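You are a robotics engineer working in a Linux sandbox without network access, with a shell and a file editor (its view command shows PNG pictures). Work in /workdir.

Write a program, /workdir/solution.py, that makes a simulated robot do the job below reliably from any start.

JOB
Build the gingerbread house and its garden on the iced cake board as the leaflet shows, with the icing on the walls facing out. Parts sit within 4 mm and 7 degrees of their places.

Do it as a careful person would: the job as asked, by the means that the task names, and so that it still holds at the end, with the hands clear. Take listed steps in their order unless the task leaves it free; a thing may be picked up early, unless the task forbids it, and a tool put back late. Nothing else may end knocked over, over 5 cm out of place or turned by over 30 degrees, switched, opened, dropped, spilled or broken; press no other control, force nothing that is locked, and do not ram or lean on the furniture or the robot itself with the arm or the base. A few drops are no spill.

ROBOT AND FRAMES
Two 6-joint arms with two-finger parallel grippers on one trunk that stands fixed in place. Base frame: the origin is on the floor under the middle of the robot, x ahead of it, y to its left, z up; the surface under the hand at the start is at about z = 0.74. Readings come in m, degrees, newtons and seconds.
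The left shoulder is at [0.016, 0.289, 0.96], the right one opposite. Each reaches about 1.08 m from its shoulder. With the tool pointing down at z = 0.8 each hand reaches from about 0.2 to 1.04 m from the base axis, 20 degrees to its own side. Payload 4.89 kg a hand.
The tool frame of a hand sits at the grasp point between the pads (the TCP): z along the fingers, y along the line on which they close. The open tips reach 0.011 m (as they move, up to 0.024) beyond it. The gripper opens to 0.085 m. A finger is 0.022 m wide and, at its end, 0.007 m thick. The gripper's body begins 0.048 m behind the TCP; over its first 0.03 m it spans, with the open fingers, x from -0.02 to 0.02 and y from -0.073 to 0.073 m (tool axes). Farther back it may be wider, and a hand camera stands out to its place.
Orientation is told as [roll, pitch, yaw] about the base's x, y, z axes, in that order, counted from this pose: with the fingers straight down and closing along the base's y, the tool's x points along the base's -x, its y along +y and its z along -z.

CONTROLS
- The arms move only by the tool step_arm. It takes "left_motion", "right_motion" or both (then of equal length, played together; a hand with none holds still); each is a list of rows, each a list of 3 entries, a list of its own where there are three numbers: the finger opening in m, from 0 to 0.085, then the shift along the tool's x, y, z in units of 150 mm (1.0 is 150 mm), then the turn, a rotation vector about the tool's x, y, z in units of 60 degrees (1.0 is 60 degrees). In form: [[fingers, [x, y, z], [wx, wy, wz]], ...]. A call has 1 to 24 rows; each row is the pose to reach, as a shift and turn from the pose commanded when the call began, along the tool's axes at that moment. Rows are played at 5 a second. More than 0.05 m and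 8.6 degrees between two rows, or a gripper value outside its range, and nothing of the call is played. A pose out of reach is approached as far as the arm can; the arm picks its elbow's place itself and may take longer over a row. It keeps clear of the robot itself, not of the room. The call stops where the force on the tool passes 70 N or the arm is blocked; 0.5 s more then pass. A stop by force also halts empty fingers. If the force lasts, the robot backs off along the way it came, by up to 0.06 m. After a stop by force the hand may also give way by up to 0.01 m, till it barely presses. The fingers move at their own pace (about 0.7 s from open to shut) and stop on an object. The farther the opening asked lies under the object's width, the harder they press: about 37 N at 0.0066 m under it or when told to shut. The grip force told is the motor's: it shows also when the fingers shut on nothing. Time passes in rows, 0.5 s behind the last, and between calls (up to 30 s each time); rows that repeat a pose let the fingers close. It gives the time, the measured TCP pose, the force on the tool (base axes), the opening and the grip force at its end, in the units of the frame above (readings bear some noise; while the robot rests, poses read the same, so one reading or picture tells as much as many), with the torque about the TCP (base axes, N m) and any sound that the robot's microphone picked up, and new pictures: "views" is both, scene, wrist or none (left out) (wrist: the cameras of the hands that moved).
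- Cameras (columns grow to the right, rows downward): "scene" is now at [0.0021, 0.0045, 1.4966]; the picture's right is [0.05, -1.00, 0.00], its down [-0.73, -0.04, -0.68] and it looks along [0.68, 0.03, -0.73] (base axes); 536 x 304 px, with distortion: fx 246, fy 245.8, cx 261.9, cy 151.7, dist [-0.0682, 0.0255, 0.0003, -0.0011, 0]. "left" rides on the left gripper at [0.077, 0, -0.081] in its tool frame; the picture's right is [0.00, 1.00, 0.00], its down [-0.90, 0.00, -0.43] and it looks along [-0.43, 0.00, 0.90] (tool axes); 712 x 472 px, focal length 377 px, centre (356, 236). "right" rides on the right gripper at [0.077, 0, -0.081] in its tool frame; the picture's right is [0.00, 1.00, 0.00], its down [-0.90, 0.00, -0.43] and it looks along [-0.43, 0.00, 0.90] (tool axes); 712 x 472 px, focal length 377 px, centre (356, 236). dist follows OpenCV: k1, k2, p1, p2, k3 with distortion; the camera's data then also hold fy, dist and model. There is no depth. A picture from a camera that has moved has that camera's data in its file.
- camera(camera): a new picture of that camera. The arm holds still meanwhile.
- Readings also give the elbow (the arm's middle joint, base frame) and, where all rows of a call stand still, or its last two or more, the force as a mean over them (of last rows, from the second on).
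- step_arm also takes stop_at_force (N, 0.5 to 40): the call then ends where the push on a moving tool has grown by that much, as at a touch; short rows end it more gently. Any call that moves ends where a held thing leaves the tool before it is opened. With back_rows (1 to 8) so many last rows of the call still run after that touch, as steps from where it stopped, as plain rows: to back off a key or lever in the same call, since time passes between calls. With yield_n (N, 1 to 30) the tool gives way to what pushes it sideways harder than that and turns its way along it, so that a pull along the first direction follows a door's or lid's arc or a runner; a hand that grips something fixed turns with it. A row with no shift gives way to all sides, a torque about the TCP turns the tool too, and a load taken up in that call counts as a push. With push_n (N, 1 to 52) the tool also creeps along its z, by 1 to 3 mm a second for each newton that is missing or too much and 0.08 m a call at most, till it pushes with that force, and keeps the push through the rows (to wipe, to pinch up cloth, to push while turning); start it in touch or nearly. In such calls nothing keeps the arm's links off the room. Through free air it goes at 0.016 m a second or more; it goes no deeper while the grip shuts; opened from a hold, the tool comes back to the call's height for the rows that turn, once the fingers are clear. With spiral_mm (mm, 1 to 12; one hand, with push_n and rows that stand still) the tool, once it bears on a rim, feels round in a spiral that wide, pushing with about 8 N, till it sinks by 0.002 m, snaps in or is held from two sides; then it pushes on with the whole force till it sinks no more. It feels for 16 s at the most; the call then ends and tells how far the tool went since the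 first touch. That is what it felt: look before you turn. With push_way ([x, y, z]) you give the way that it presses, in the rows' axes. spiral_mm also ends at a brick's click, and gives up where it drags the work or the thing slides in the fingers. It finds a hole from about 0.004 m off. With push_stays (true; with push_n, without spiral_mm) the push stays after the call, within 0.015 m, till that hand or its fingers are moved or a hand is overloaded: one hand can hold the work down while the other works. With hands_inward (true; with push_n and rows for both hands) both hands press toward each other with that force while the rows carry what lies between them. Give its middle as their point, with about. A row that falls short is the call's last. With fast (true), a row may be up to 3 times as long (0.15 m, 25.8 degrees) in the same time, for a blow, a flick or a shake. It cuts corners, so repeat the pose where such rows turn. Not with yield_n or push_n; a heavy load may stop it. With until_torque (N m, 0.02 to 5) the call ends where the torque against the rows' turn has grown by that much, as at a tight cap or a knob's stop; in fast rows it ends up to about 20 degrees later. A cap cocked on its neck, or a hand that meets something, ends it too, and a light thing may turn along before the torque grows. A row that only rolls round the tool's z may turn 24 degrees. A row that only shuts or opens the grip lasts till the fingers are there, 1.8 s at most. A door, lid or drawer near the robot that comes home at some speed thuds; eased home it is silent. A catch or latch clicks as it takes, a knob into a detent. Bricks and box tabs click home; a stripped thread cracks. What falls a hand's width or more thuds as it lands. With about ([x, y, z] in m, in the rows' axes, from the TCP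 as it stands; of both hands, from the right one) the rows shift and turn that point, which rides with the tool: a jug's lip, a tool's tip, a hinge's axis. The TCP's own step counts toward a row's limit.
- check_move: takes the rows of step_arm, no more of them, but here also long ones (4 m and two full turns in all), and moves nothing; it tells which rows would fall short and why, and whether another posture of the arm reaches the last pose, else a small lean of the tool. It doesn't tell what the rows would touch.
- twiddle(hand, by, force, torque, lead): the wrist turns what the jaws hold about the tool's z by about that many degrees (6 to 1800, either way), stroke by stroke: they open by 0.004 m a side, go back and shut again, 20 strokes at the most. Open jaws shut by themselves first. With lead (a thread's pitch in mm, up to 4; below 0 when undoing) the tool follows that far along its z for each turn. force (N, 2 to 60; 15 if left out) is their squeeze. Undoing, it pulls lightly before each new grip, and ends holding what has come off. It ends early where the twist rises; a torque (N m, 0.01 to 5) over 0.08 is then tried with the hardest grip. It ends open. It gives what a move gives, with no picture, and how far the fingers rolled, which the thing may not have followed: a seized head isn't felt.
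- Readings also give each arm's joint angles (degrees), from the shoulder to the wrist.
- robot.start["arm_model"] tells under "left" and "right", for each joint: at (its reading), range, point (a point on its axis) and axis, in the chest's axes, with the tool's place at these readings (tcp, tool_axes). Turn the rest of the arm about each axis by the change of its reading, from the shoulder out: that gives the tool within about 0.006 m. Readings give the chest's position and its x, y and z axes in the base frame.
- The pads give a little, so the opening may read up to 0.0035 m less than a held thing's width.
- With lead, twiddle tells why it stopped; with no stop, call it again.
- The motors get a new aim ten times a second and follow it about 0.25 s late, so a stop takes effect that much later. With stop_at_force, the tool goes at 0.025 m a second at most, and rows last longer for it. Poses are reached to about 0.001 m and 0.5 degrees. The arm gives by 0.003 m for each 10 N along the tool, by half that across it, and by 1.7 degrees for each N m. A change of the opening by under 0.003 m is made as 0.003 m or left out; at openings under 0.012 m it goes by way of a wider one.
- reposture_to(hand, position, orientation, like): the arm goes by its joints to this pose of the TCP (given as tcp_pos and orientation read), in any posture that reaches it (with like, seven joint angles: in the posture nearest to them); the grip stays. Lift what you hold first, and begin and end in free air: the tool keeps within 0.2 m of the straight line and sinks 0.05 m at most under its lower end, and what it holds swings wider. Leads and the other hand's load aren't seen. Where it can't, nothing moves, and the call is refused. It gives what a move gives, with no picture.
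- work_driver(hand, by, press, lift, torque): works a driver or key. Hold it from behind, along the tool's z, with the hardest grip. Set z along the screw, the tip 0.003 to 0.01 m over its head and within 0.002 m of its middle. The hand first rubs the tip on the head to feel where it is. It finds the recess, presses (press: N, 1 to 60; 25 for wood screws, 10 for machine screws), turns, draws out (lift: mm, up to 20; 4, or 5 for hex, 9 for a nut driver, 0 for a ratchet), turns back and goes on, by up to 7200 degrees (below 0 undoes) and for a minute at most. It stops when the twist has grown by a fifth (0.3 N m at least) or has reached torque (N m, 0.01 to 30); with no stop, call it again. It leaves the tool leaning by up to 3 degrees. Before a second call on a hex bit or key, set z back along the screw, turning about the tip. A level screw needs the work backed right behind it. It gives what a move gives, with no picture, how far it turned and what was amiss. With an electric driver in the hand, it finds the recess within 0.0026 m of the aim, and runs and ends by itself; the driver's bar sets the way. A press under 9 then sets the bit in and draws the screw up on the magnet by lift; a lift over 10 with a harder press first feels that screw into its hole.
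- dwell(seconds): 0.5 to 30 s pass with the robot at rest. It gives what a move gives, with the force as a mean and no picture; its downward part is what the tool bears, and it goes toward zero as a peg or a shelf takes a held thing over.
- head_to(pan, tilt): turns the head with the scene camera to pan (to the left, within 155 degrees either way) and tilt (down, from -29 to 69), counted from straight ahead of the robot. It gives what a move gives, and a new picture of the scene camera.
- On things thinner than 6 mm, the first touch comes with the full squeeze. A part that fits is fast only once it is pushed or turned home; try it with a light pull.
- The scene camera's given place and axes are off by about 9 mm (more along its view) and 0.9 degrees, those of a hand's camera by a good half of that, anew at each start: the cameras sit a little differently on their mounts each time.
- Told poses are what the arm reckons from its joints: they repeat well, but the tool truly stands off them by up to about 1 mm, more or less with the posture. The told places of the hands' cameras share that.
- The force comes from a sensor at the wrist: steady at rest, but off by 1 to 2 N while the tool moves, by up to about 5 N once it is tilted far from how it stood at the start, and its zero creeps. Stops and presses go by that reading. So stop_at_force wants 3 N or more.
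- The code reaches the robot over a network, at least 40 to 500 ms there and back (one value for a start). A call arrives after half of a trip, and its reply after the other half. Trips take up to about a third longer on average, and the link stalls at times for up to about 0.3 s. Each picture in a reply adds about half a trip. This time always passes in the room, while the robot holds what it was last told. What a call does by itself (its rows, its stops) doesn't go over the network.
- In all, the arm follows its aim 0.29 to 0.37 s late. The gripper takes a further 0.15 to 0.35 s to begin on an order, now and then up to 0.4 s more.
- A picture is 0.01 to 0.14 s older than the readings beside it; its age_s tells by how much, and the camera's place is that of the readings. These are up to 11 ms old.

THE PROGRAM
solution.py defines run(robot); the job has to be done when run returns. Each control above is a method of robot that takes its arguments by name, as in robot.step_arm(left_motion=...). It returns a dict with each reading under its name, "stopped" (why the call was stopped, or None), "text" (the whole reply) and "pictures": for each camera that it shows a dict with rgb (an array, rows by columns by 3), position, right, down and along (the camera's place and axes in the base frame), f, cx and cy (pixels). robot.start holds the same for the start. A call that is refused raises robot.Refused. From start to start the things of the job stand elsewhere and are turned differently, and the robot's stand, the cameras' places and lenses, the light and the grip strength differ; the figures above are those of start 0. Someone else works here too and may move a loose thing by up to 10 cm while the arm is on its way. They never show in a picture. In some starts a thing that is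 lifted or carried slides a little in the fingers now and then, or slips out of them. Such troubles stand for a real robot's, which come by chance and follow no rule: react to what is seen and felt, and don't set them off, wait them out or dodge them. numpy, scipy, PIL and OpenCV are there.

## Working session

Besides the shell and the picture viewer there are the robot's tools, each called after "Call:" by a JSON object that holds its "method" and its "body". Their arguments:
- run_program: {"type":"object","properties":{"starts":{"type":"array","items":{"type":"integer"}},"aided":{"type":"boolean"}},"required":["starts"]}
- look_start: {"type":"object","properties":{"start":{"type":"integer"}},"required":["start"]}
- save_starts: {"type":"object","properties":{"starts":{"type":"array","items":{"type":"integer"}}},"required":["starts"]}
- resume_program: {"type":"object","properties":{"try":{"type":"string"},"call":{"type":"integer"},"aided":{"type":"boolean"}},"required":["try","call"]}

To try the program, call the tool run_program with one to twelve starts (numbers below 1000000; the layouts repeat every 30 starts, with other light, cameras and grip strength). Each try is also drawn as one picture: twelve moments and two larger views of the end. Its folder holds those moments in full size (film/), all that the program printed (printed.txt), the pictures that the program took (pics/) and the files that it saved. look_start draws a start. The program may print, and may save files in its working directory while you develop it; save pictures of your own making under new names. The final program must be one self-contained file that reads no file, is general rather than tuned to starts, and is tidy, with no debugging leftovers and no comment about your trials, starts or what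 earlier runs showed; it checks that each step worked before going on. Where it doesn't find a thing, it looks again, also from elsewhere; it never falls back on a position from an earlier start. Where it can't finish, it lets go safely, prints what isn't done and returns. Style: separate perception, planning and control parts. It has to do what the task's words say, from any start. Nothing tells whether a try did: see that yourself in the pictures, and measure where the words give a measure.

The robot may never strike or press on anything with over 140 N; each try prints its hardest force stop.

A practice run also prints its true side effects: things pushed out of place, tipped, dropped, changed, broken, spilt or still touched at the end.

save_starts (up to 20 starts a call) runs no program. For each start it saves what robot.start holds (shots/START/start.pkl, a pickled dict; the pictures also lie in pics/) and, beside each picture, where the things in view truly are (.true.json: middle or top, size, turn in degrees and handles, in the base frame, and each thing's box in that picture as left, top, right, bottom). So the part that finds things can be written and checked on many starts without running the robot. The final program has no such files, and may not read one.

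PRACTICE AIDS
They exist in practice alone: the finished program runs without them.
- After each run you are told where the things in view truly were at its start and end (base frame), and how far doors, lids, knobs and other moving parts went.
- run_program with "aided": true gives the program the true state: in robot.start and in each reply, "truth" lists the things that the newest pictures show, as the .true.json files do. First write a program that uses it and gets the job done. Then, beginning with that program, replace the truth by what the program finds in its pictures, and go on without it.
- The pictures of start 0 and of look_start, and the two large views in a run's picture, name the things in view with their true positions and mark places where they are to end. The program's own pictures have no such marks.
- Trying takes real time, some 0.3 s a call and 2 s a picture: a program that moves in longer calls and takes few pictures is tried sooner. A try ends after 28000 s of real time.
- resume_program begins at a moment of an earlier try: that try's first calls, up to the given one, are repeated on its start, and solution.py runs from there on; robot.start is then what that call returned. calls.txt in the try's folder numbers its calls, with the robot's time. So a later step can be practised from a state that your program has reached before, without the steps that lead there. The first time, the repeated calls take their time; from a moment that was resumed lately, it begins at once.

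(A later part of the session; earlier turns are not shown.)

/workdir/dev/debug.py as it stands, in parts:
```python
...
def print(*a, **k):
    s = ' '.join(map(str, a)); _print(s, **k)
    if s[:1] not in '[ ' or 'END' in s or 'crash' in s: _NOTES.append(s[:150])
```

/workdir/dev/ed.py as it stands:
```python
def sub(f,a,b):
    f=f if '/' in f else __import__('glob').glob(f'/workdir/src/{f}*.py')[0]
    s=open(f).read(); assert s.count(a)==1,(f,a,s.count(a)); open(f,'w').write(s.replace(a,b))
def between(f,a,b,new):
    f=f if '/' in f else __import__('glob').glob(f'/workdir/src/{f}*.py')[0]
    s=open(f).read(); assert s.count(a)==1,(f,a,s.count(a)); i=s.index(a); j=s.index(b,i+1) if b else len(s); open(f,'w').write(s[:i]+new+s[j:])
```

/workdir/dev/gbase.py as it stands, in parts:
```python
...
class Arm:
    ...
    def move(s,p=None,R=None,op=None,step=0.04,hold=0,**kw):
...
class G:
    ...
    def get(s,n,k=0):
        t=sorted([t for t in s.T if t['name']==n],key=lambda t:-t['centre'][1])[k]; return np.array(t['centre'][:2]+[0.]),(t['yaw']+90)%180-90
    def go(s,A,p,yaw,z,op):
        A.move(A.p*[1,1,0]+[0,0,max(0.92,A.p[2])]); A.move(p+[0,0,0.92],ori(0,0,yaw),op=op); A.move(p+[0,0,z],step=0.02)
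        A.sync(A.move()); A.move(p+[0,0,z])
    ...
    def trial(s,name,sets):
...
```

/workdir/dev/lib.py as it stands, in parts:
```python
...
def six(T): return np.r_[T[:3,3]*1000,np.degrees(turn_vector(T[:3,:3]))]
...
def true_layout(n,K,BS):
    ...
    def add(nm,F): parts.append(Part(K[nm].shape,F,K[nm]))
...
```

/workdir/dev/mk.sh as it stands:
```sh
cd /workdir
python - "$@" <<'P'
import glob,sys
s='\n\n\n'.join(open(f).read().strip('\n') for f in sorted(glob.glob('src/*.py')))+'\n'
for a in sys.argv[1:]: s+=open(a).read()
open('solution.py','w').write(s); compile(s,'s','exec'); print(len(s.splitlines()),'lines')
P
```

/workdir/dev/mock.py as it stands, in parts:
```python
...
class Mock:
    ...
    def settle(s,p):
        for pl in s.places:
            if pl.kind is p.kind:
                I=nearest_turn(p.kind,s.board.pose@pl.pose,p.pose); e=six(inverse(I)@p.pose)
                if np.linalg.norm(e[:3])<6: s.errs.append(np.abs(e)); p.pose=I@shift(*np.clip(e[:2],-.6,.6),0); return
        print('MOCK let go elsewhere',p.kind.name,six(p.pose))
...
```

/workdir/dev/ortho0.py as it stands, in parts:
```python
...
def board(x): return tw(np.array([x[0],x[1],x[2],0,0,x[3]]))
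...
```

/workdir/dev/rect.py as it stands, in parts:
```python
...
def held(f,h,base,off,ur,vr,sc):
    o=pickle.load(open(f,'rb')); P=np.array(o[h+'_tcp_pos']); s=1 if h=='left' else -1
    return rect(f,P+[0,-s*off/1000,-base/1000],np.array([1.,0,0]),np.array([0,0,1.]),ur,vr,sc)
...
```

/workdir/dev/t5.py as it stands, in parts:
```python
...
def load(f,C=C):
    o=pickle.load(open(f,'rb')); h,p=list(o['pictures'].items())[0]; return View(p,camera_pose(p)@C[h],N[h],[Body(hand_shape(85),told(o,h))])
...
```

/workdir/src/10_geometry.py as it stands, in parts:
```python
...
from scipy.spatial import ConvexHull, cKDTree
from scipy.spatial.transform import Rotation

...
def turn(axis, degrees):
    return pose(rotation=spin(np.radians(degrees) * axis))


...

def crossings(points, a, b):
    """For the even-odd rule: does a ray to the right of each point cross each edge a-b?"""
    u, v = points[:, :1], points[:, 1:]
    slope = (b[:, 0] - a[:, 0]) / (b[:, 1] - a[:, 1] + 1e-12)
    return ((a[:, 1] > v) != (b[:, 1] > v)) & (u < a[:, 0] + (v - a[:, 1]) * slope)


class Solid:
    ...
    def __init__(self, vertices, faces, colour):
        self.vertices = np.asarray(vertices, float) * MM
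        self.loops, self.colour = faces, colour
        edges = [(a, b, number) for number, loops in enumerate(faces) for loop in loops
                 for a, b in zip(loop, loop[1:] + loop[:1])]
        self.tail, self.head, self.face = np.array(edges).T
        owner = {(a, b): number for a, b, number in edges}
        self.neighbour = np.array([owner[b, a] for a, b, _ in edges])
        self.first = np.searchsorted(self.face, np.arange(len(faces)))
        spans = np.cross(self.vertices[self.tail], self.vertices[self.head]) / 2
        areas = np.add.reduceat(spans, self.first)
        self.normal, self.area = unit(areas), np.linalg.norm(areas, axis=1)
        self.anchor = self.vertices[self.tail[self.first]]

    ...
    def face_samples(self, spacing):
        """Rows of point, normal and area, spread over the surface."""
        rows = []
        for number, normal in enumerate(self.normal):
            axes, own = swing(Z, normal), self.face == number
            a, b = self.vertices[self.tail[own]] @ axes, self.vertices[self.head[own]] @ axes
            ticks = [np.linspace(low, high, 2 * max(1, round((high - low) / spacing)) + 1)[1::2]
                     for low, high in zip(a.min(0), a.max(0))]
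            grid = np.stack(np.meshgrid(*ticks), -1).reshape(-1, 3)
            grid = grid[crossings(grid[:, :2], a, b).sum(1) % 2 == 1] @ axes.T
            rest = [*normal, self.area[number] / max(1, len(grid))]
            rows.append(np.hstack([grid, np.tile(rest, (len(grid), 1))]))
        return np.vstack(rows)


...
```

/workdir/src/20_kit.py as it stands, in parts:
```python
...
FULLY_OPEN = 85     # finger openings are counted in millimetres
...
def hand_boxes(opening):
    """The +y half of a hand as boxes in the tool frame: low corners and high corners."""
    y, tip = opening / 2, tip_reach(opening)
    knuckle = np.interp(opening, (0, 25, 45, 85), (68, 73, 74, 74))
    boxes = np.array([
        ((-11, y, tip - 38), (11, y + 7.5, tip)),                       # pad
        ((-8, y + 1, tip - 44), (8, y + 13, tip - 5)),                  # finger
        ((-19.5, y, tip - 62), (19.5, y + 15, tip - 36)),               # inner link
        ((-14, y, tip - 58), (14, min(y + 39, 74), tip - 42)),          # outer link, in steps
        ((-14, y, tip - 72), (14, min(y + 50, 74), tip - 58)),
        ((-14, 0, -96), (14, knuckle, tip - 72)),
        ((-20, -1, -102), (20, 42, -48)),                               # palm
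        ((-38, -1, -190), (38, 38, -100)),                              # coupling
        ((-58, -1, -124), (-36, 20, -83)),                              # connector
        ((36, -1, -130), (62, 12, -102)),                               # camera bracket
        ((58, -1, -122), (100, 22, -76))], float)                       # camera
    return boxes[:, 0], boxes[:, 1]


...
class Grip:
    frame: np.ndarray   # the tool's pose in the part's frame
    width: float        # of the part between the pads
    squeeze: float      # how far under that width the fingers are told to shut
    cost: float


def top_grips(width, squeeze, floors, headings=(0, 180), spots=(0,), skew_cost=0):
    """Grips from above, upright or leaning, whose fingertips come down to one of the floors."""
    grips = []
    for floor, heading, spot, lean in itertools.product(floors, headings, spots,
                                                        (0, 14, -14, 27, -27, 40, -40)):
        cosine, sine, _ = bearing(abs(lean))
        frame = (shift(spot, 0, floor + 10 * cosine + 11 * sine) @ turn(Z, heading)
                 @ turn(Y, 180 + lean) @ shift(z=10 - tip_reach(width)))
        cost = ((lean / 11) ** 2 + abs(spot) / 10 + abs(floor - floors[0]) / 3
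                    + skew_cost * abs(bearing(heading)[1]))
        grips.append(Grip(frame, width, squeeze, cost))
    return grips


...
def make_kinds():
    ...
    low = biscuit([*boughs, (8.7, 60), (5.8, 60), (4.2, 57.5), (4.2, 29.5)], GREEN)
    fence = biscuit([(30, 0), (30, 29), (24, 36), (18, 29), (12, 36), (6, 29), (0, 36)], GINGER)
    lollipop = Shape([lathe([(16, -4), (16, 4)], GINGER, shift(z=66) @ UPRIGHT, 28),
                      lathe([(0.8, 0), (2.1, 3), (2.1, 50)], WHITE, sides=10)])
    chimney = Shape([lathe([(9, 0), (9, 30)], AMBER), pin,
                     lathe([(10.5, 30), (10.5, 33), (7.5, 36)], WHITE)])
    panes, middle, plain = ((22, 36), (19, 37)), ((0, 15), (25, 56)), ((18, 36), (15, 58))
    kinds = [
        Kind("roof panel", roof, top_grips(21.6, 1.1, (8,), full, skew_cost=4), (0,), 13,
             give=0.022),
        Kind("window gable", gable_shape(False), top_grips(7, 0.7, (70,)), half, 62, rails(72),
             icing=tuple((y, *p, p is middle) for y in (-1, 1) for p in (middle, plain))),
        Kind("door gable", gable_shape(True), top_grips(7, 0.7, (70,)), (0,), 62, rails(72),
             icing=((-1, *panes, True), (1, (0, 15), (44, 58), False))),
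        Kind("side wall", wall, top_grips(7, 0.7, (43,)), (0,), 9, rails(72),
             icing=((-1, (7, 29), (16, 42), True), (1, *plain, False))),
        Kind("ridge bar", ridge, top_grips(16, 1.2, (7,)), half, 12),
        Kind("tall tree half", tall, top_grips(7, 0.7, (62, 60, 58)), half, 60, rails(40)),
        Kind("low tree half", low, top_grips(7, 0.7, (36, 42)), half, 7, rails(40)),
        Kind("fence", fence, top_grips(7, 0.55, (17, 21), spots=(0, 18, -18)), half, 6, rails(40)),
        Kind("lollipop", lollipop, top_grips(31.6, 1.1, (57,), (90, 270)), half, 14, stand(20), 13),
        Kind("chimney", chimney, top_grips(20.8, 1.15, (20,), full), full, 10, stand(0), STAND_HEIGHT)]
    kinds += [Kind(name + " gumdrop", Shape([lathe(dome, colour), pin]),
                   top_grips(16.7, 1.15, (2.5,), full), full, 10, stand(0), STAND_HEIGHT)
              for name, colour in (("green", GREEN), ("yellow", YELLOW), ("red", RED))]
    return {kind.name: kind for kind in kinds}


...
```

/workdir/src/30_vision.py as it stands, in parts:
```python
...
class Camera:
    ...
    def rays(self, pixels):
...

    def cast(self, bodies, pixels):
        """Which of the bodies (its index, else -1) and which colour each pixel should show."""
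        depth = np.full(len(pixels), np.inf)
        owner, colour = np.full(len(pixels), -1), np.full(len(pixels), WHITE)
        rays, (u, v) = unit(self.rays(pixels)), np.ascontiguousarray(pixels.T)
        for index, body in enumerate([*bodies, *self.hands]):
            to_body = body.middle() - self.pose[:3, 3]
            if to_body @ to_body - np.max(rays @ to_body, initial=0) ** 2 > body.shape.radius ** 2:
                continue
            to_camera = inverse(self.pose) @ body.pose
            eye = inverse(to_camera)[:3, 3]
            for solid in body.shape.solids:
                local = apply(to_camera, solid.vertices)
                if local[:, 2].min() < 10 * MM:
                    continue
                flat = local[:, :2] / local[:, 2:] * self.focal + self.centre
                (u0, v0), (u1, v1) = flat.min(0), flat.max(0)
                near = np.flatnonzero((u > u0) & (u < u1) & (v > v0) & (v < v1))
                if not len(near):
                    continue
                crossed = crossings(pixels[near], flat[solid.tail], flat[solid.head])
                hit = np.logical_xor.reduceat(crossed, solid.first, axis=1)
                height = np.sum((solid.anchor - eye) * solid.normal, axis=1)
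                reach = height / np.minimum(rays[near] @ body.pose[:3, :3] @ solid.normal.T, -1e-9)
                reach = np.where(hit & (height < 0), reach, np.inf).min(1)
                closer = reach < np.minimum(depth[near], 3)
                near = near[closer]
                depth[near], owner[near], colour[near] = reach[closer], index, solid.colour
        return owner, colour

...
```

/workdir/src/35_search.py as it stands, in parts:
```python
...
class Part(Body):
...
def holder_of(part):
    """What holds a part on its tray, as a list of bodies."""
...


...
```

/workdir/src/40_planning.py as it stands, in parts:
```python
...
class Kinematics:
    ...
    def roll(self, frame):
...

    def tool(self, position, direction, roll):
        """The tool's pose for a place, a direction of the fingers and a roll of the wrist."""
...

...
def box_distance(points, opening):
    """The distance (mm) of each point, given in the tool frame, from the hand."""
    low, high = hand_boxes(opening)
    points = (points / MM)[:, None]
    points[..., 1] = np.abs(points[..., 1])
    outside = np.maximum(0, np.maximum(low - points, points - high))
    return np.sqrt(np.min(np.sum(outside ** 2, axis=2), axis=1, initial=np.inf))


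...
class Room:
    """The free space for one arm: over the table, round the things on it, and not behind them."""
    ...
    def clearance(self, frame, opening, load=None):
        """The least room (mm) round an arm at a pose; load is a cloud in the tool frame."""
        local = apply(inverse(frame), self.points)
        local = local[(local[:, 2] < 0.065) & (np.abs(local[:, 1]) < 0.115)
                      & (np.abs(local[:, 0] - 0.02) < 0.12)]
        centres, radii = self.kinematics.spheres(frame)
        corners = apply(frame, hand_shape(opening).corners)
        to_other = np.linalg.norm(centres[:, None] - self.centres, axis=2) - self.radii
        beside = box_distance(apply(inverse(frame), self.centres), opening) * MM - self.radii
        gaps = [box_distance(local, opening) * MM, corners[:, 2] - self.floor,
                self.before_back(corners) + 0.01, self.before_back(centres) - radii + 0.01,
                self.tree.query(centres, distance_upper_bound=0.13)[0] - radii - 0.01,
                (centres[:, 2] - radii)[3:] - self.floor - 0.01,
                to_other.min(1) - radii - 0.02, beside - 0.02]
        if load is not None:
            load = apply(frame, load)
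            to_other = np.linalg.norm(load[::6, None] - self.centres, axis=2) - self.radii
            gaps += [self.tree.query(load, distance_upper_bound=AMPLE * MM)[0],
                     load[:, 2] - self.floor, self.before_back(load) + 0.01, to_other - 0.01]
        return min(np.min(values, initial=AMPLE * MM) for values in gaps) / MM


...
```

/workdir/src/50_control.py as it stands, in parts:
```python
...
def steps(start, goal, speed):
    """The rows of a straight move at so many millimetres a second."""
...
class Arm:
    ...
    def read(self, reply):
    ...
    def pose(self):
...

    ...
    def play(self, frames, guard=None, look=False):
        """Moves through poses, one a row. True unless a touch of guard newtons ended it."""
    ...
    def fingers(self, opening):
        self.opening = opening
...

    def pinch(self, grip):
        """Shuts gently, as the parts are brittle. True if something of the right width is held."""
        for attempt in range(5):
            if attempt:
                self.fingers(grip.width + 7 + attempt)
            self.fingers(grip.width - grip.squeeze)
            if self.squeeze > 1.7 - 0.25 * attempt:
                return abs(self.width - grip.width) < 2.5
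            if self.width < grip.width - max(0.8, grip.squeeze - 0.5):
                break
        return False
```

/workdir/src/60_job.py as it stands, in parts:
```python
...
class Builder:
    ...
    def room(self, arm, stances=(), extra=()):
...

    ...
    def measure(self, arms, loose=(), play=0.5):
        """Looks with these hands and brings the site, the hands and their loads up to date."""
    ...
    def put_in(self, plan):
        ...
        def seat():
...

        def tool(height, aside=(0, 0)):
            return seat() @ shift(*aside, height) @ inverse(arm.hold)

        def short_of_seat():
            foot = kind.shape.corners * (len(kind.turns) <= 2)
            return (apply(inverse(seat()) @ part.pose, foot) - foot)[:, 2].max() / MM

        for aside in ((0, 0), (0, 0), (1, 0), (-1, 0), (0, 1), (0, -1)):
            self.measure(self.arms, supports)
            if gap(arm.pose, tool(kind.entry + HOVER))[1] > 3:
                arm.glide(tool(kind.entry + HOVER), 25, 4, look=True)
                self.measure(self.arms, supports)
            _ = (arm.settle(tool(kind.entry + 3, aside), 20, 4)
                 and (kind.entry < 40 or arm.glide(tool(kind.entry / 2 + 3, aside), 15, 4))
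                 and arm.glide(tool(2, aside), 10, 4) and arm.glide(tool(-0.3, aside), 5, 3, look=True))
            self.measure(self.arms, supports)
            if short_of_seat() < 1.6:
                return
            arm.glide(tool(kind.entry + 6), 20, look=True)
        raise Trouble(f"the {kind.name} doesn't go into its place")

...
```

```bash
cd /workdir; export OMP_NUM_THREADS=1 OPENBLAS_NUM_THREADS=1; python - <<'E'
exec(open('dev/ed.py').read())
between('40','    low, high = hand_boxes(opening)','\n\n\n','''    low, high = hand_boxes(opening)
    x, y, z = np.ascontiguousarray(points.T / MM, np.float32)
    squares = sum((values - np.clip(values, low[:, k, None], high[:, k, None])) ** 2
                  for k, values in enumerate((x, np.abs(y), z)))
    return np.sqrt(squares.min(0))''')
sub('20','(100, 22, -76))], float)                       # camera','(100, 22, -76))], np.float32)                  # camera')
sub('40','np.linalg.norm(centres[:, None] - self.centres, axis=2)','cdist(centres, self.centres)')
sub('40','np.linalg.norm(load[::6, None] - self.centres, axis=2)','cdist(load[::6], self.centres)')
sub('10','from scipy.spatial.transform','from scipy.spatial.distance import cdist\nfrom scipy.spatial.transform')
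between('10','def crossings','\n\n\n','''def crossings(points, a, b):
    """For the even-odd rule: is each edge a-b crossed by a ray to the right of each point?"""
    u, v = np.ascontiguousarray(points.T, np.float32)
    (u0, v0), (u1, v1) = (np.float32(ends[:, :2].T[..., None]) for ends in (a, b))
    return ((v0 > v) != (v1 > v)) & (u < u0 + (v - v0) * ((u1 - u0) / (v1 - v0 + 1e-12)))''')
sub('10','crossings(grid[:, :2], a, b).sum(1)','crossings(grid[:, :2], a, b).sum(0)')
between('30','                hit = np.logical_xor','                closer =','''                height = np.sum((solid.anchor - eye) * solid.normal, axis=1)
                front = height < 0
                hit = (solid.borders[front] @ crossed.astype(np.float32)).astype(np.int8) & 1
                slant = np.minimum(solid.normal[front] @ body.pose[:3, :3].T @ rays[near].T, -1e-9)
                reach = np.where(hit, height[front, None] / slant, np.inf).min(0, initial=np.inf)
''')
sub('10','''        self.first = np.searchsorted(self.face, np.arange(len(faces)))
''','''        self.borders = np.float32(self.face == np.arange(len(faces))[:, None])
''')
sub('10','np.add.reduceat(spans, self.first)','self.borders @ spans')
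sub('10','self.tail[self.first]]','self.tail[self.borders.argmax(1)]]')
E
cat > /tmp/e.py <<'E'
__name__='x'
exec(open('/workdir/dev/mock.py').read())
m=Mock(int(sys.argv[1])); b=Builder(m); w=b.world; w.board,P=true_layout(int(sys.argv[1]),w.kinds,w.board.shape); w.holders=[h for p in P for h in holder_of(p)]
w.stock=[p for p in P if p.kind.name in('fence','lollipop')]
w.built={pl:Part(pl.kind.shape,w.board.pose@pl.pose,pl.kind) for pl in w.places[:15]}
a=b.arms[1]; k=a.kinematics; part=w.stock[1]; room=Room(w,k,without=[part])
for g in part.kind.grips:
    if g.cost<5: print(six(g.frame),round(g.cost,1),*[f'{room.clearance(F@g.frame,21):.1f}/{k.roll(F@g.frame):.0f}' for F in [part.pose]+[w.seat(pl)@turn(Z,t) for pl in w.places[15:17] for t in(0,180)]])
E
python /tmp/e.py 1
```

```text
[ -0.   0.  41.   0. 180.   0.] 0.0 0.5/-88 0.0/-28 0.0/152 0.0/-25 0.0/155
[   3.39    0.     42.95   -0.   -166.     -0.  ] 1.6 0.5/-83 0.0/-26 0.0/150 0.0/-22 0.0/154
[ -3.39   0.    42.95   0.   166.     0.  ] 1.6 0.8/-93 0.0/-30 0.0/154 0.0/-26 0.0/158
[ 18.   0.  41.   0. 180.   0.] 1.8 0.5/-86 0.0/-28 0.0/151 0.0/-24 0.0/155
[  21.39    0.     42.95   -0.   -166.     -0.  ] 3.4 0.5/-81 0.0/-25 5.5/149 5.5/-22 0.0/153
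[ 14.61   0.    42.95   0.   166.     0.  ] 3.4 0.5/-91 0.0/-29 0.0/154 0.0/-25 0.0/157
[-18.   0.  41.   0. 180.   0.] 1.8 4.2/-89 0.0/-29 0.0/152 0.0/-25 0.0/156
[ -14.61    0.     42.95   -0.   -166.     -0.  ] 3.4 0.5/-84 0.0/-26 0.0/151 0.0/-23 0.0/155
[-21.39   0.    42.95   0.   166.     0.  ] 3.4 10.6/-94 5.5/-31 0.0/155 0.0/-27 5.5/158
[   0.   -0.   41. -180.    0.    0.] 0.0 0.5/92 0.0/152 0.0/-28 0.0/155 0.0/-25
[ -3.39   0.    42.95 178.66  -0.    21.94] 1.6 0.8/87 0.0/150 0.0/-26 0.0/154 0.0/-22
[   3.39   -0.     42.95 -178.66    0.     21.94] 1.6 0.5/97 0.0/154 0.0/-30 0.0/158 0.0/-26
[  18.   -0.   41. -180.    0.    0.] 1.8 0.5/94 0.0/152 0.0/-29 0.0/156 0.0/-25
[ 14.61   0.    42.95 178.66  -0.    21.94] 3.4 0.5/89 0.0/151 0.0/-26 0.0/155 0.0/-23
[  21.39   -0.     42.95 -178.66    0.     21.94] 3.4 0.5/99 0.0/155 5.5/-31 5.5/158 0.0/-27
[ -18.   -0.   41. -180.    0.    0.] 1.8 4.2/91 0.0/151 0.0/-28 0.0/155 0.0/-24
[-21.39   0.    42.95 178.66  -0.    21.94] 3.4 10.6/86 5.5/149 0.0/-25 0.0/153 5.5/-22
[ -14.61   -0.     42.95 -178.66    0.     21.94] 3.4 0.5/96 0.0/154 0.0/-29 0.0/157 0.0/-25
[ -0.   0.  45.   0. 180.   0.] 1.3 0.5/-88 0.0/-28 0.0/152 0.0/-25 0.0/155
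[   3.39    0.     46.95   -0.   -166.     -0.  ] 3.0 0.5/-83 0.0/-26 0.0/150 0.0/-22 0.0/154
[ -3.39   0.    46.95   0.   166.     0.  ] 3.0 3.6/-93 0.0/-30 0.0/154 0.0/-26 0.0/158
[ 18.   0.  45.   0. 180.   0.] 3.1 0.5/-86 0.0/-28 0.0/151 0.0/-24 0.0/155
[  21.39    0.     46.95   -0.   -166.     -0.  ] 4.8 0.5/-81 0.0/-25 8.6/149 8.6/-22 0.0/153
[ 14.61   0.    46.95   0.   166.     0.  ] 4.8 0.5/-91 0.0/-29 0.0/154 0.0/-25 0.0/157
[-18.   0.  45.   0. 180.   0.] 3.1 5.5/-89 0.0/-29 0.0/152 0.0/-25 0.0/156
[ -14.61    0.     46.95   -0.   -166.     -0.  ] 4.8 0.5/-84 0.0/-26 0.0/151 0.0/-23 0.0/155
[-21.39   0.    46.95   0.   166.     0.  ] 4.8 14.4/-94 8.6/-31 0.0/155 0.0/-27 8.6/158
[   0.   -0.   45. -180.    0.    0.] 1.3 0.5/92 0.0/152 0.0/-28 0.0/155 0.0/-25
[ -3.39   0.    46.95 178.66  -0.    21.94] 3.0 3.6/87 0.0/150 0.0/-26 0.0/154 0.0/-22
[   3.39   -0.     46.95 -178.66    0.     21.94] 3.0 0.5/97 0.0/154 0.0/-30 0.0/158 0.0/-26
[  18.   -0.   45. -180.    0.    0.] 3.1 0.5/94 0.0/152 0.0/-29 0.0/156 0.0/-25
[ 14.61   0.    46.95 178.66  -0.    21.94] 4.8 0.5/89 0.0/151 0.0/-26 0.0/155 0.0/-23
[  21.39   -0.     46.95 -178.66    0.     21.94] 4.8 0.5/99 0.0/155 8.6/-31 8.6/158 0.0/-27
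[ -18.   -0.   45. -180.    0.    0.] 3.1 5.5/91 0.0/151 0.0/-28 0.0/155 0.0/-24
[-21.39   0.    46.95 178.66  -0.    21.94] 4.8 14.4/86 8.6/149 0.0/-25 0.0/153 8.6/-22
[ -14.61   -0.     46.95 -178.66    0.     21.94] 4.8 0.5/96 0.0/154 0.0/-29 0.0/157 0.0/-25
```

```bash
cd /workdir; cp dev/gbase.py solution.py; cat >> solution.py <<'E'
def run(robot):
    g=G(robot); c,cy=g.get('wafer chimney')
    g.go(g.L,g.get('roof panel')[0]+[0,.0008,0],0,0.782,0.036); g.go(g.R,c+[.065,-.135,0],0,0.785,0.074)
    g.trial(('knob','fence'),[(34,20.5,72,59.6-.3*k,3) for k in range(7)])
    g.go(g.R,c+[0,-.15,0],0,0.833,0.046)
    g.trial(('knob','lolli'),[(34,20.5,44,30.6-.2*k,3) for k in range(5)])
    for A in (g.L,g.R): A.move(A.p+[0,0,.08])
E
```

```text
(no output)
```

Call:
{"method": "run_program", "body": {"starts": [3], "aided": true}}

```text
start 3: the program ran to its end; ended at 121 s after 91 calls; force stops 0; side effects: house roof broken; picture: runs/013_start3/film.png
truly, at the start (base frame, m): iced cake board middle [0.687, -0.085, 0.752], turned 90.0 degrees; side wall middle [0.623, 0.286, 0.781], turned -93.0 degrees; side wall middle [0.673, 0.284, 0.781], turned -93.0 degrees; door gable middle [0.733, 0.281, 0.799], turned -93.0 degrees; window gable middle [0.793, 0.278, 0.799], turned -93.0 degrees; roof panel middle [0.55, 0.29, 0.761], turned -93.0 degrees; roof panel middle [0.596, -0.435, 0.761], turned -176.0 degrees; chocolate ridge bar middle [0.567, 0.158, 0.763], turned -62.0 degrees; gumdrop middle [0.695, -0.43, 0.777], turned -90.0 degrees; gumdrop middle [0.695, -0.28, 0.777], turned -90.0 degrees; gumdrop middle [0.695, -0.38, 0.777], turned -90.0 degrees; wafer chimney middle [0.695, -0.33, 0.785], turned -90.0 degrees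; swirl lollipop middle [0.696, -0.48, 0.794], turned -90.0 degrees; low tree half middle [0.76, -0.295, 0.78], turned -90.0 degrees; tall tree half middle [0.81, -0.295, 0.789], turned -90.0 degrees; low tree half middle [0.76, -0.38, 0.78], turned -90.0 degrees
truly, at the end (base frame, m): iced cake board middle [0.687, -0.085, 0.752], turned 90.0 degrees; side wall middle [0.623, 0.286, 0.781], turned -93.0 degrees; side wall middle [0.673, 0.284, 0.781], turned -93.0 degrees; door gable middle [0.733, 0.281, 0.799], turned -93.0 degrees; window gable middle [0.793, 0.278, 0.799], turned -93.0 degrees; roof panel middle [0.55, 0.291, 0.761], turned -93.0 degrees; roof panel middle [0.596, -0.435, 0.761], turned -176.0 degrees; chocolate ridge bar middle [0.567, 0.158, 0.763], turned -62.0 degrees; gumdrop middle [0.695, -0.43, 0.777], turned -90.0 degrees; gumdrop middle [0.695, -0.28, 0.777], turned -90.0 degrees; gumdrop middle [0.695, -0.38, 0.777], turned -90.0 degrees; wafer chimney middle [0.695, -0.33, 0.785], turned -90.0 degrees; swirl lollipop middle [0.697, -0.48, 0.794], turned -90.0 degrees; low tree half middle [0.76, -0.295, 0.78], turned -90.0 degrees; tall tree half middle [0.81, -0.295, 0.789], turned -90.0 degrees; low tree half middle [0.76, -0.38, 0.78], turned -90.0 degrees
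knob 34 20.5 20.8/35.6 20.4/0.1 20.4/0.0      fence 72 59.6 60.0/0.0 60.0/0.0 60.0/0.1
knob 34 20.5 20.4/0.0 20.4/0.0 20.4/0.0      fence 72 59.3 60.0/2.5 60.0/0.6 60.0/0.1
knob 34 20.5 20.4/0.0 20.4/0.1 20.4/0.0      fence 72 59.0 60.0/2.7 60.0/3.9 60.0/0.8
knob 34 20.5 20.4/0.0 20.4/0.1 20.4/0.0      fence 72 58.7 60.0/3.2 60.0/4.2 60.0/4.4
knob 34 20.5 20.4/0.1 20.4/0.4 20.4/0.0      fence 72 58.4 60.0/7.9 60.0/4.9 60.0/5.4
knob 34 20.5 20.4/0.1 20.4/0.0 20.4/0.1      fence 72 58.1 60.0/9.4 60.0/8.9 60.0/9.4
knob 34 20.5 20.4/0.1 20.4/0.1 20.4/0.1      fence 72 57.8 60.0/12.2 60.0/11.4 60.0/11.6
knob 34 20.5 20.4/0.0 20.4/0.1 20.4/0.0      lolli 44 30.6 31.2/1.8 31.2/1.0 31.2/2.3
knob 34 20.5 20.4/0.1 20.4/0.0 20.4/0.0      lolli 44 30.4 31.2/1.4 31.2/2.4 31.2/1.2
knob 34 20.5 20.4/0.1 20.4/0.1 20.4/0.1      lolli 44 30.2 31.2/2.8 30.8/3.3 34.0/0.1S
knob 34 20.5 20.4/0.1 20.4/0.0 20.4/0.1      lolli 44 30.0 30.4/0.0 30.4/0.1 30.4/0.1
knob 34 20.5 20.4/0.1 20.4/0.0 20.4/0.0      lolli 44 29.8 29.6/0.1 29.6/0.1 29.6/0.3
```

```bash
cd /workdir; export OMP_NUM_THREADS=1 OPENBLAS_NUM_THREADS=1; python - <<'E'
exec(open('dev/ed.py').read())
sub('20','''    squeeze: float      # how far under that width the fingers are told to shut
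''','''    force: float        # newtons that it takes to hold the part well
''')
sub('20','def top_grips(width, squeeze,','def top_grips(width, force,')
sub('20','Grip(frame, width, squeeze, cost)','Grip(frame, width, force, cost)')
sub('20','top_grips(21.6, 1.1,','top_grips(22, 2.2,')
s=open('src/20_kit.py').read()
s=s.replace('top_grips(7, 0.7, (70,','top_grips(7, 2, (70,').replace('top_grips(7, 0.7, (43,','top_grips(7, 2, (43,').replace('top_grips(7, 0.7,','top_grips(7, 1.6,').replace('top_grips(16, 1.2,','top_grips(16, 2,').replace('top_grips(31.6, 1.1,','top_grips(32, 1.3,').replace('top_grips(20.8, 1.15,','top_grips(21, 1.4,').replace('top_grips(16.7, 1.15,','top_grips(17, 1.3,')
s=s.replace('top_grips(7, 0.55, (17, 21), spots=(0, 18, -18)), half','top_grips(60, 1.6, (12, 15), (90, 270))\n             + top_grips(7, 1.6, (19,), spots=(18, -18)), half')
open('src/20_kit.py','w').write(s)
between('50','    def pinch(',None,'''    def pinch(self, grip):
        """Shuts just enough, as the parts are brittle. True if the part is then held."""
        ask = grip.width - (0.65 if grip.width < 10 else 1.15)
        for attempt in range(8):
            if attempt:
                self.fingers(min(FULLY_OPEN, grip.width + 7 + 0.37 * attempt))
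            self.fingers(ask)
            if self.squeeze > grip.force * (1 - 0.07 * attempt):
                return abs(self.width - grip.width) < 2.5
            if self.width < grip.width - 1.3 and self.squeeze < 0.4:
                break
        return False


''')
between('60','            _ = (arm.settle','            self.measure(self.arms, supports)\n            if short','''            if arm.settle(tool(kind.entry + 3, aside), 20, 4):
                near, home = tool(2, aside), tool(-0.3, aside)
                arm.play(steps(arm.pose, near, 12) + steps(near, home, 5), 3.5, look=True)
''')
E
python dev/mock.py 1 | grep -E "PLAN 1[5-7]|Trouble|MOCK|The|Err|File"; sh dev/mk.sh dev/debug.py; mkdir -p /tmp/m; (nohup python dev/mock.py 5 11 4 29 2 3 6 7 8 9 > /tmp/m/a.log 2>&1 &)
```

```text
[264 514s c84] PLAN 15 fence right lean 0 at [-0. -0. 31.] rolls 2 62 cost 5.6
[280 544s c88] PLAN 16 fence right lean 0 at [-0. -0. 31.] rolls 2 65 cost 5.8
[295 574s c92] PLAN 17 lollipop right lean 0 at [-0.  -0.  80.3] rolls 3 66 cost 6.3
MOCK 1 placed 18 maxerr [2.5 2.4 1.7 3.6 4.6 1.4] sim 610 pics 148 calls 313 hits [] real 99
1833 lines
```

Call:
{"method": "run_program", "body": {"starts": [33], "aided": true}}

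```text
start 33: the program ran to its end; ended at 855 s after 379 calls; force stops 0; side effects: none; picture: runs/014_start33/film.png
truly, at the start (base frame, m): iced cake board middle [0.687, -0.085, 0.752], turned 90.0 degrees; side wall middle [0.623, 0.286, 0.781], turned -93.0 degrees; side wall middle [0.673, 0.284, 0.781], turned -93.0 degrees; door gable middle [0.733, 0.281, 0.799], turned -93.0 degrees; window gable middle [0.793, 0.278, 0.799], turned -93.0 degrees; roof panel middle [0.55, 0.29, 0.761], turned -93.0 degrees; roof panel middle [0.596, -0.435, 0.761], turned -176.0 degrees; chocolate ridge bar middle [0.567, 0.158, 0.763], turned -62.0 degrees; gumdrop middle [0.695, -0.43, 0.777], turned -90.0 degrees; gumdrop middle [0.695, -0.28, 0.777], turned -90.0 degrees; gumdrop middle [0.695, -0.38, 0.777], turned -90.0 degrees; wafer chimney middle [0.695, -0.33, 0.785], turned -90.0 degrees; swirl lollipop middle [0.696, -0.48, 0.794], turned -90.0 degrees; low tree half middle [0.76, -0.295, 0.78], turned -90.0 degrees; tall tree half middle [0.81, -0.295, 0.789], turned -90.0 degrees; low tree half middle [0.76, -0.38, 0.78], turned -90.0 degrees
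truly, at the end (base frame, m): iced cake board middle [0.687, -0.085, 0.752], turned 90.0 degrees; side wall middle [0.66, -0.13, 0.779], turned 0.0 degrees; side wall middle [0.659, -0.04, 0.779], turned 180.0 degrees; door gable middle [0.704, -0.085, 0.797], turned 91.0 degrees; window gable middle [0.614, -0.084, 0.797], turned -89.0 degrees; roof panel middle [0.659, -0.034, 0.825], turned 180.0 degrees; roof panel middle [0.659, -0.136, 0.825], turned 0.0 degrees; chocolate ridge bar middle [0.659, -0.085, 0.846], turned -90.0 degrees; gumdrop middle [0.708, -0.085, 0.863], turned -31.0 degrees; gumdrop middle [0.675, -0.085, 0.863], turned -60.0 degrees; gumdrop middle [0.643, -0.085, 0.863], turned -60.0 degrees; wafer chimney middle [0.612, -0.085, 0.871], turned -61.0 degrees; swirl lollipop middle [0.756, 0.04, 0.789], turned -89.0 degrees; low tree half middle [0.659, -0.197, 0.778], turned -90.0 degrees; tall tree half middle [0.66, -0.197, 0.787], turned 0.0 degrees; low tree half middle [0.659, 0.027, 0.778], turned -90.0 degrees
2  0.3  0.2  0.6] slid [0.6 0.6] agr 0.83 0.93 cov 0.93 board 0.90 0.87 off 0.2 0.4
[301 682s c63] PLAN 14 tall tree half right lean 0 at [-0.  0. 86.] rolls -83 -27 cost 7.9
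[308 697s c64]    pick agr 0.93 cov 0.98 err [-0.1  0.1 -0.2  0.2 -0.   0.1]
[309 699s c64]    fingers 6.35 6.8 2.4
[313 709s c65]    rel [-0.6 -0.9 73.8  0.1  0.1 -0.4] slid [-0.  -0.  -0.1 -0.   0.1  0.1] agr 0.81 0.90 cov 0.91 board 0.93 0.88 off 0.2 0.4
[319 724s c66]    rel [-0.1  0.2  0.2  0.2 -0.  -0.4] slid [ 0.1 -0.1 -0.4 -0.1  0.1  0.1] agr 0.77 0.91 cov 0.97 board 0.92 0.88 off 0.3 0.2
[322 729s c67]    rel [-0.   0.3  0.3  0.  -0.  -0.2] slid [0.2 0.3] agr 0.85 0.85 cov 0.96 board 0.93 0.90 off 0.3 0.4
[322 729s c67] PLAN 15 fence right lean 0 at [-0. -0. 31.] rolls 16 -11 cost 4.9
[327 744s c68]    pick agr 0.84 cov 0.73 err [-0.2 -0.1 -0.2 -0.1  0.2 -0.1]
[333 756s c69]    rel [ 0.1  0.9 18.1  1.  -0.7 -0.6] slid [ 0.1  0.2  0.1  0.6 -1.   0.6] agr 0.47 0.88 cov 0.87 board 0.92 0.30 off 0.1 0.2
[336 762s c70]    rel [ 0.1 -0.2 -0.4 -0.9 -0.1  0. ] slid [ 0.2  0.2 -0.   0.7 -0.2  0.5] agr 0.00 0.74 cov 0.84 board 0.94 0.24 off 0.2 0.4
[339 768s c71]    rel [ 0.   0.2 -0.6  0.9 -0.1  0.1] slid [0.6 1. ] agr 0.76 0.89 cov 0.93 board 0.93 0.67 off 0.3 0.5
[339 768s c71] PLAN 16 fence right lean 0 at [-0. -0. 31.] rolls 14 -19 cost 5.8
[346 782s c71]    pick agr 0.88 cov 0.79 err [-0.3 -0.4 -0.1 -0.3  0.   0.3]
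[350 792s c72]    rel [ 0.8  0.3 17.   1.3 -1.  -0.1] slid [ 0.5  0.2  0.   0.8 -1.3 -0.1] agr 0.85 0.79 cov 0.90 board 0.93 0.41 off 0.3 0.2
[354 798s c73]    rel [ 0.1  0.7 -0.2  0.3 -0.2 -0.2] slid [ 0.4  0.3 -0.2  1.  -1.4  0.1] agr 0.36 0.74 cov 0.92 board 0.93 0.39 off 0.4 0.2
[357 804s c74]    rel [-0.1  0.3 -0.7  0.3  0.4  0.1] slid [0.7 0.5] agr 0.76 0.91 cov 0.91 board 0.94 0.79 off 0.3 0.2
[357 804s c74] PLAN 17 lollipop right lean 0 at [-0.  -0.  80.3] rolls 18 -24 cost 5.5
[364 820s c74]    pick agr 0.92 cov 0.87 err [ 0.5 -0.2  0.2 -0.3 -0.  -0.1]
[365 821s c74]    fingers 30.85 31.6 1.5
[369 831s c75]    rel [-0.1  0.9 25.  -0.6 -0.2 -0.4] slid [-0.7  0.  -0.1 -0.1  0.8  0.3] agr 0.79 0.76 cov 0.85 board 0.95 0.80 off 0.4 0.7
[374 840s c76]    rel [-0.1  1.  -0.5  1.6  0.   0.5] slid [-0.3 -0.  -0.  -0.3 -0.9 -0.1] agr 0.76 0.64 cov 0.75 board 0.94 0.79 off 0.4 0.6
[377 846s c78]    rel [-0.3  0.1 -2.4  1.1 -3.3  0.8] slid [3.7 3.6] agr 0.79 0.73 cov 0.85 board 0.94 0.78 off 0.4 0.7
The lollipop sits 3.7 mm and 4 degrees off.
[379 855s c78] END built 18
```

```bash
cd /workdir; ls; ls dev src; wc -l src/*; grep -E "MOCK|Trouble|Traceback" /tmp/m/a.log; ls runs 2>/dev/null | tail -5; nproc
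```

```text
dev
old
pics
runs
shots
solution.py
src
start0
v
dev:
base.py
cal0.pkl
cal1.pkl
col1.pkl
col1.py
col2.py
debug.py
ed.py
gbase.py
kit_tmp.py
lib.py
mk.sh
mock.py
mont.py
ortho0.py
parts0.pkl
q.py
r2.py
r3.py
rect.py
sh.py
shapefit.py
shp.py
t1.py
t2.py
t3.py
t4.py
t5.py

src:
10_geometry.py
20_kit.py
30_vision.py
35_search.py
38_world.py
40_planning.py
50_control.py
60_job.py
  223 src/10_geometry.py
  229 src/20_kit.py
  307 src/30_vision.py
  192 src/35_search.py
   91 src/38_world.py
  284 src/40_planning.py
  124 src/50_control.py
  296 src/60_job.py
 1746 total
MOCK let go elsewhere low tree half [798.9 193.8 745.2  -4.3  -4.  -98.9]
MOCK 5 placed 17 maxerr [2.  2.5 2.1 3.4 0.7 0.6] sim 601 pics 148 calls 319 hits [] real 101
MOCK 11 placed 18 maxerr [4.6 2.2 0.9 4.4 4.7 0.6] sim 651 pics 168 calls 337 hits [] real 123
MOCK 4 placed 18 maxerr [1.4 2.  1.8 4.1 4.8 1.4] sim 616 pics 152 calls 319 hits [(119, 'right', 'roof panel')] real 81
MOCK 29 placed 18 maxerr [1.4 2.6 1.2 4.7 5.3 0.4] sim 606 pics 152 calls 318 hits [] real 101
MOCK 2 placed 18 maxerr [0.9 2.7 0.7 3.9 5.1 1.1] sim 631 pics 156 calls 327 hits [] real 105
MOCK 3 placed 18 maxerr [0.9 2.9 1.2 6.  3.  0.8] sim 633 pics 146 calls 320 hits [] real 94
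MOCK 6 placed 18 maxerr [0.9 2.2 1.2 4.4 4.7 0.5] sim 615 pics 152 calls 319 hits [] real 105
MOCK 7 placed 18 maxerr [1.4 2.2 0.9 5.7 5.2 1.1] sim 630 pics 158 calls 326 hits [] real 89
MOCK 8 placed 18 maxerr [2.5 2.5 2.2 3.1 1.5 2.1] sim 627 pics 148 calls 322 hits [] real 99
MOCK 9 placed 18 maxerr [1.1 2.1 1.6 4.7 5.2 0.7] sim 622 pics 152 calls 323 hits [] real 99
012_start3
012_start32
012_start37
013_start3
014_start33
2
```

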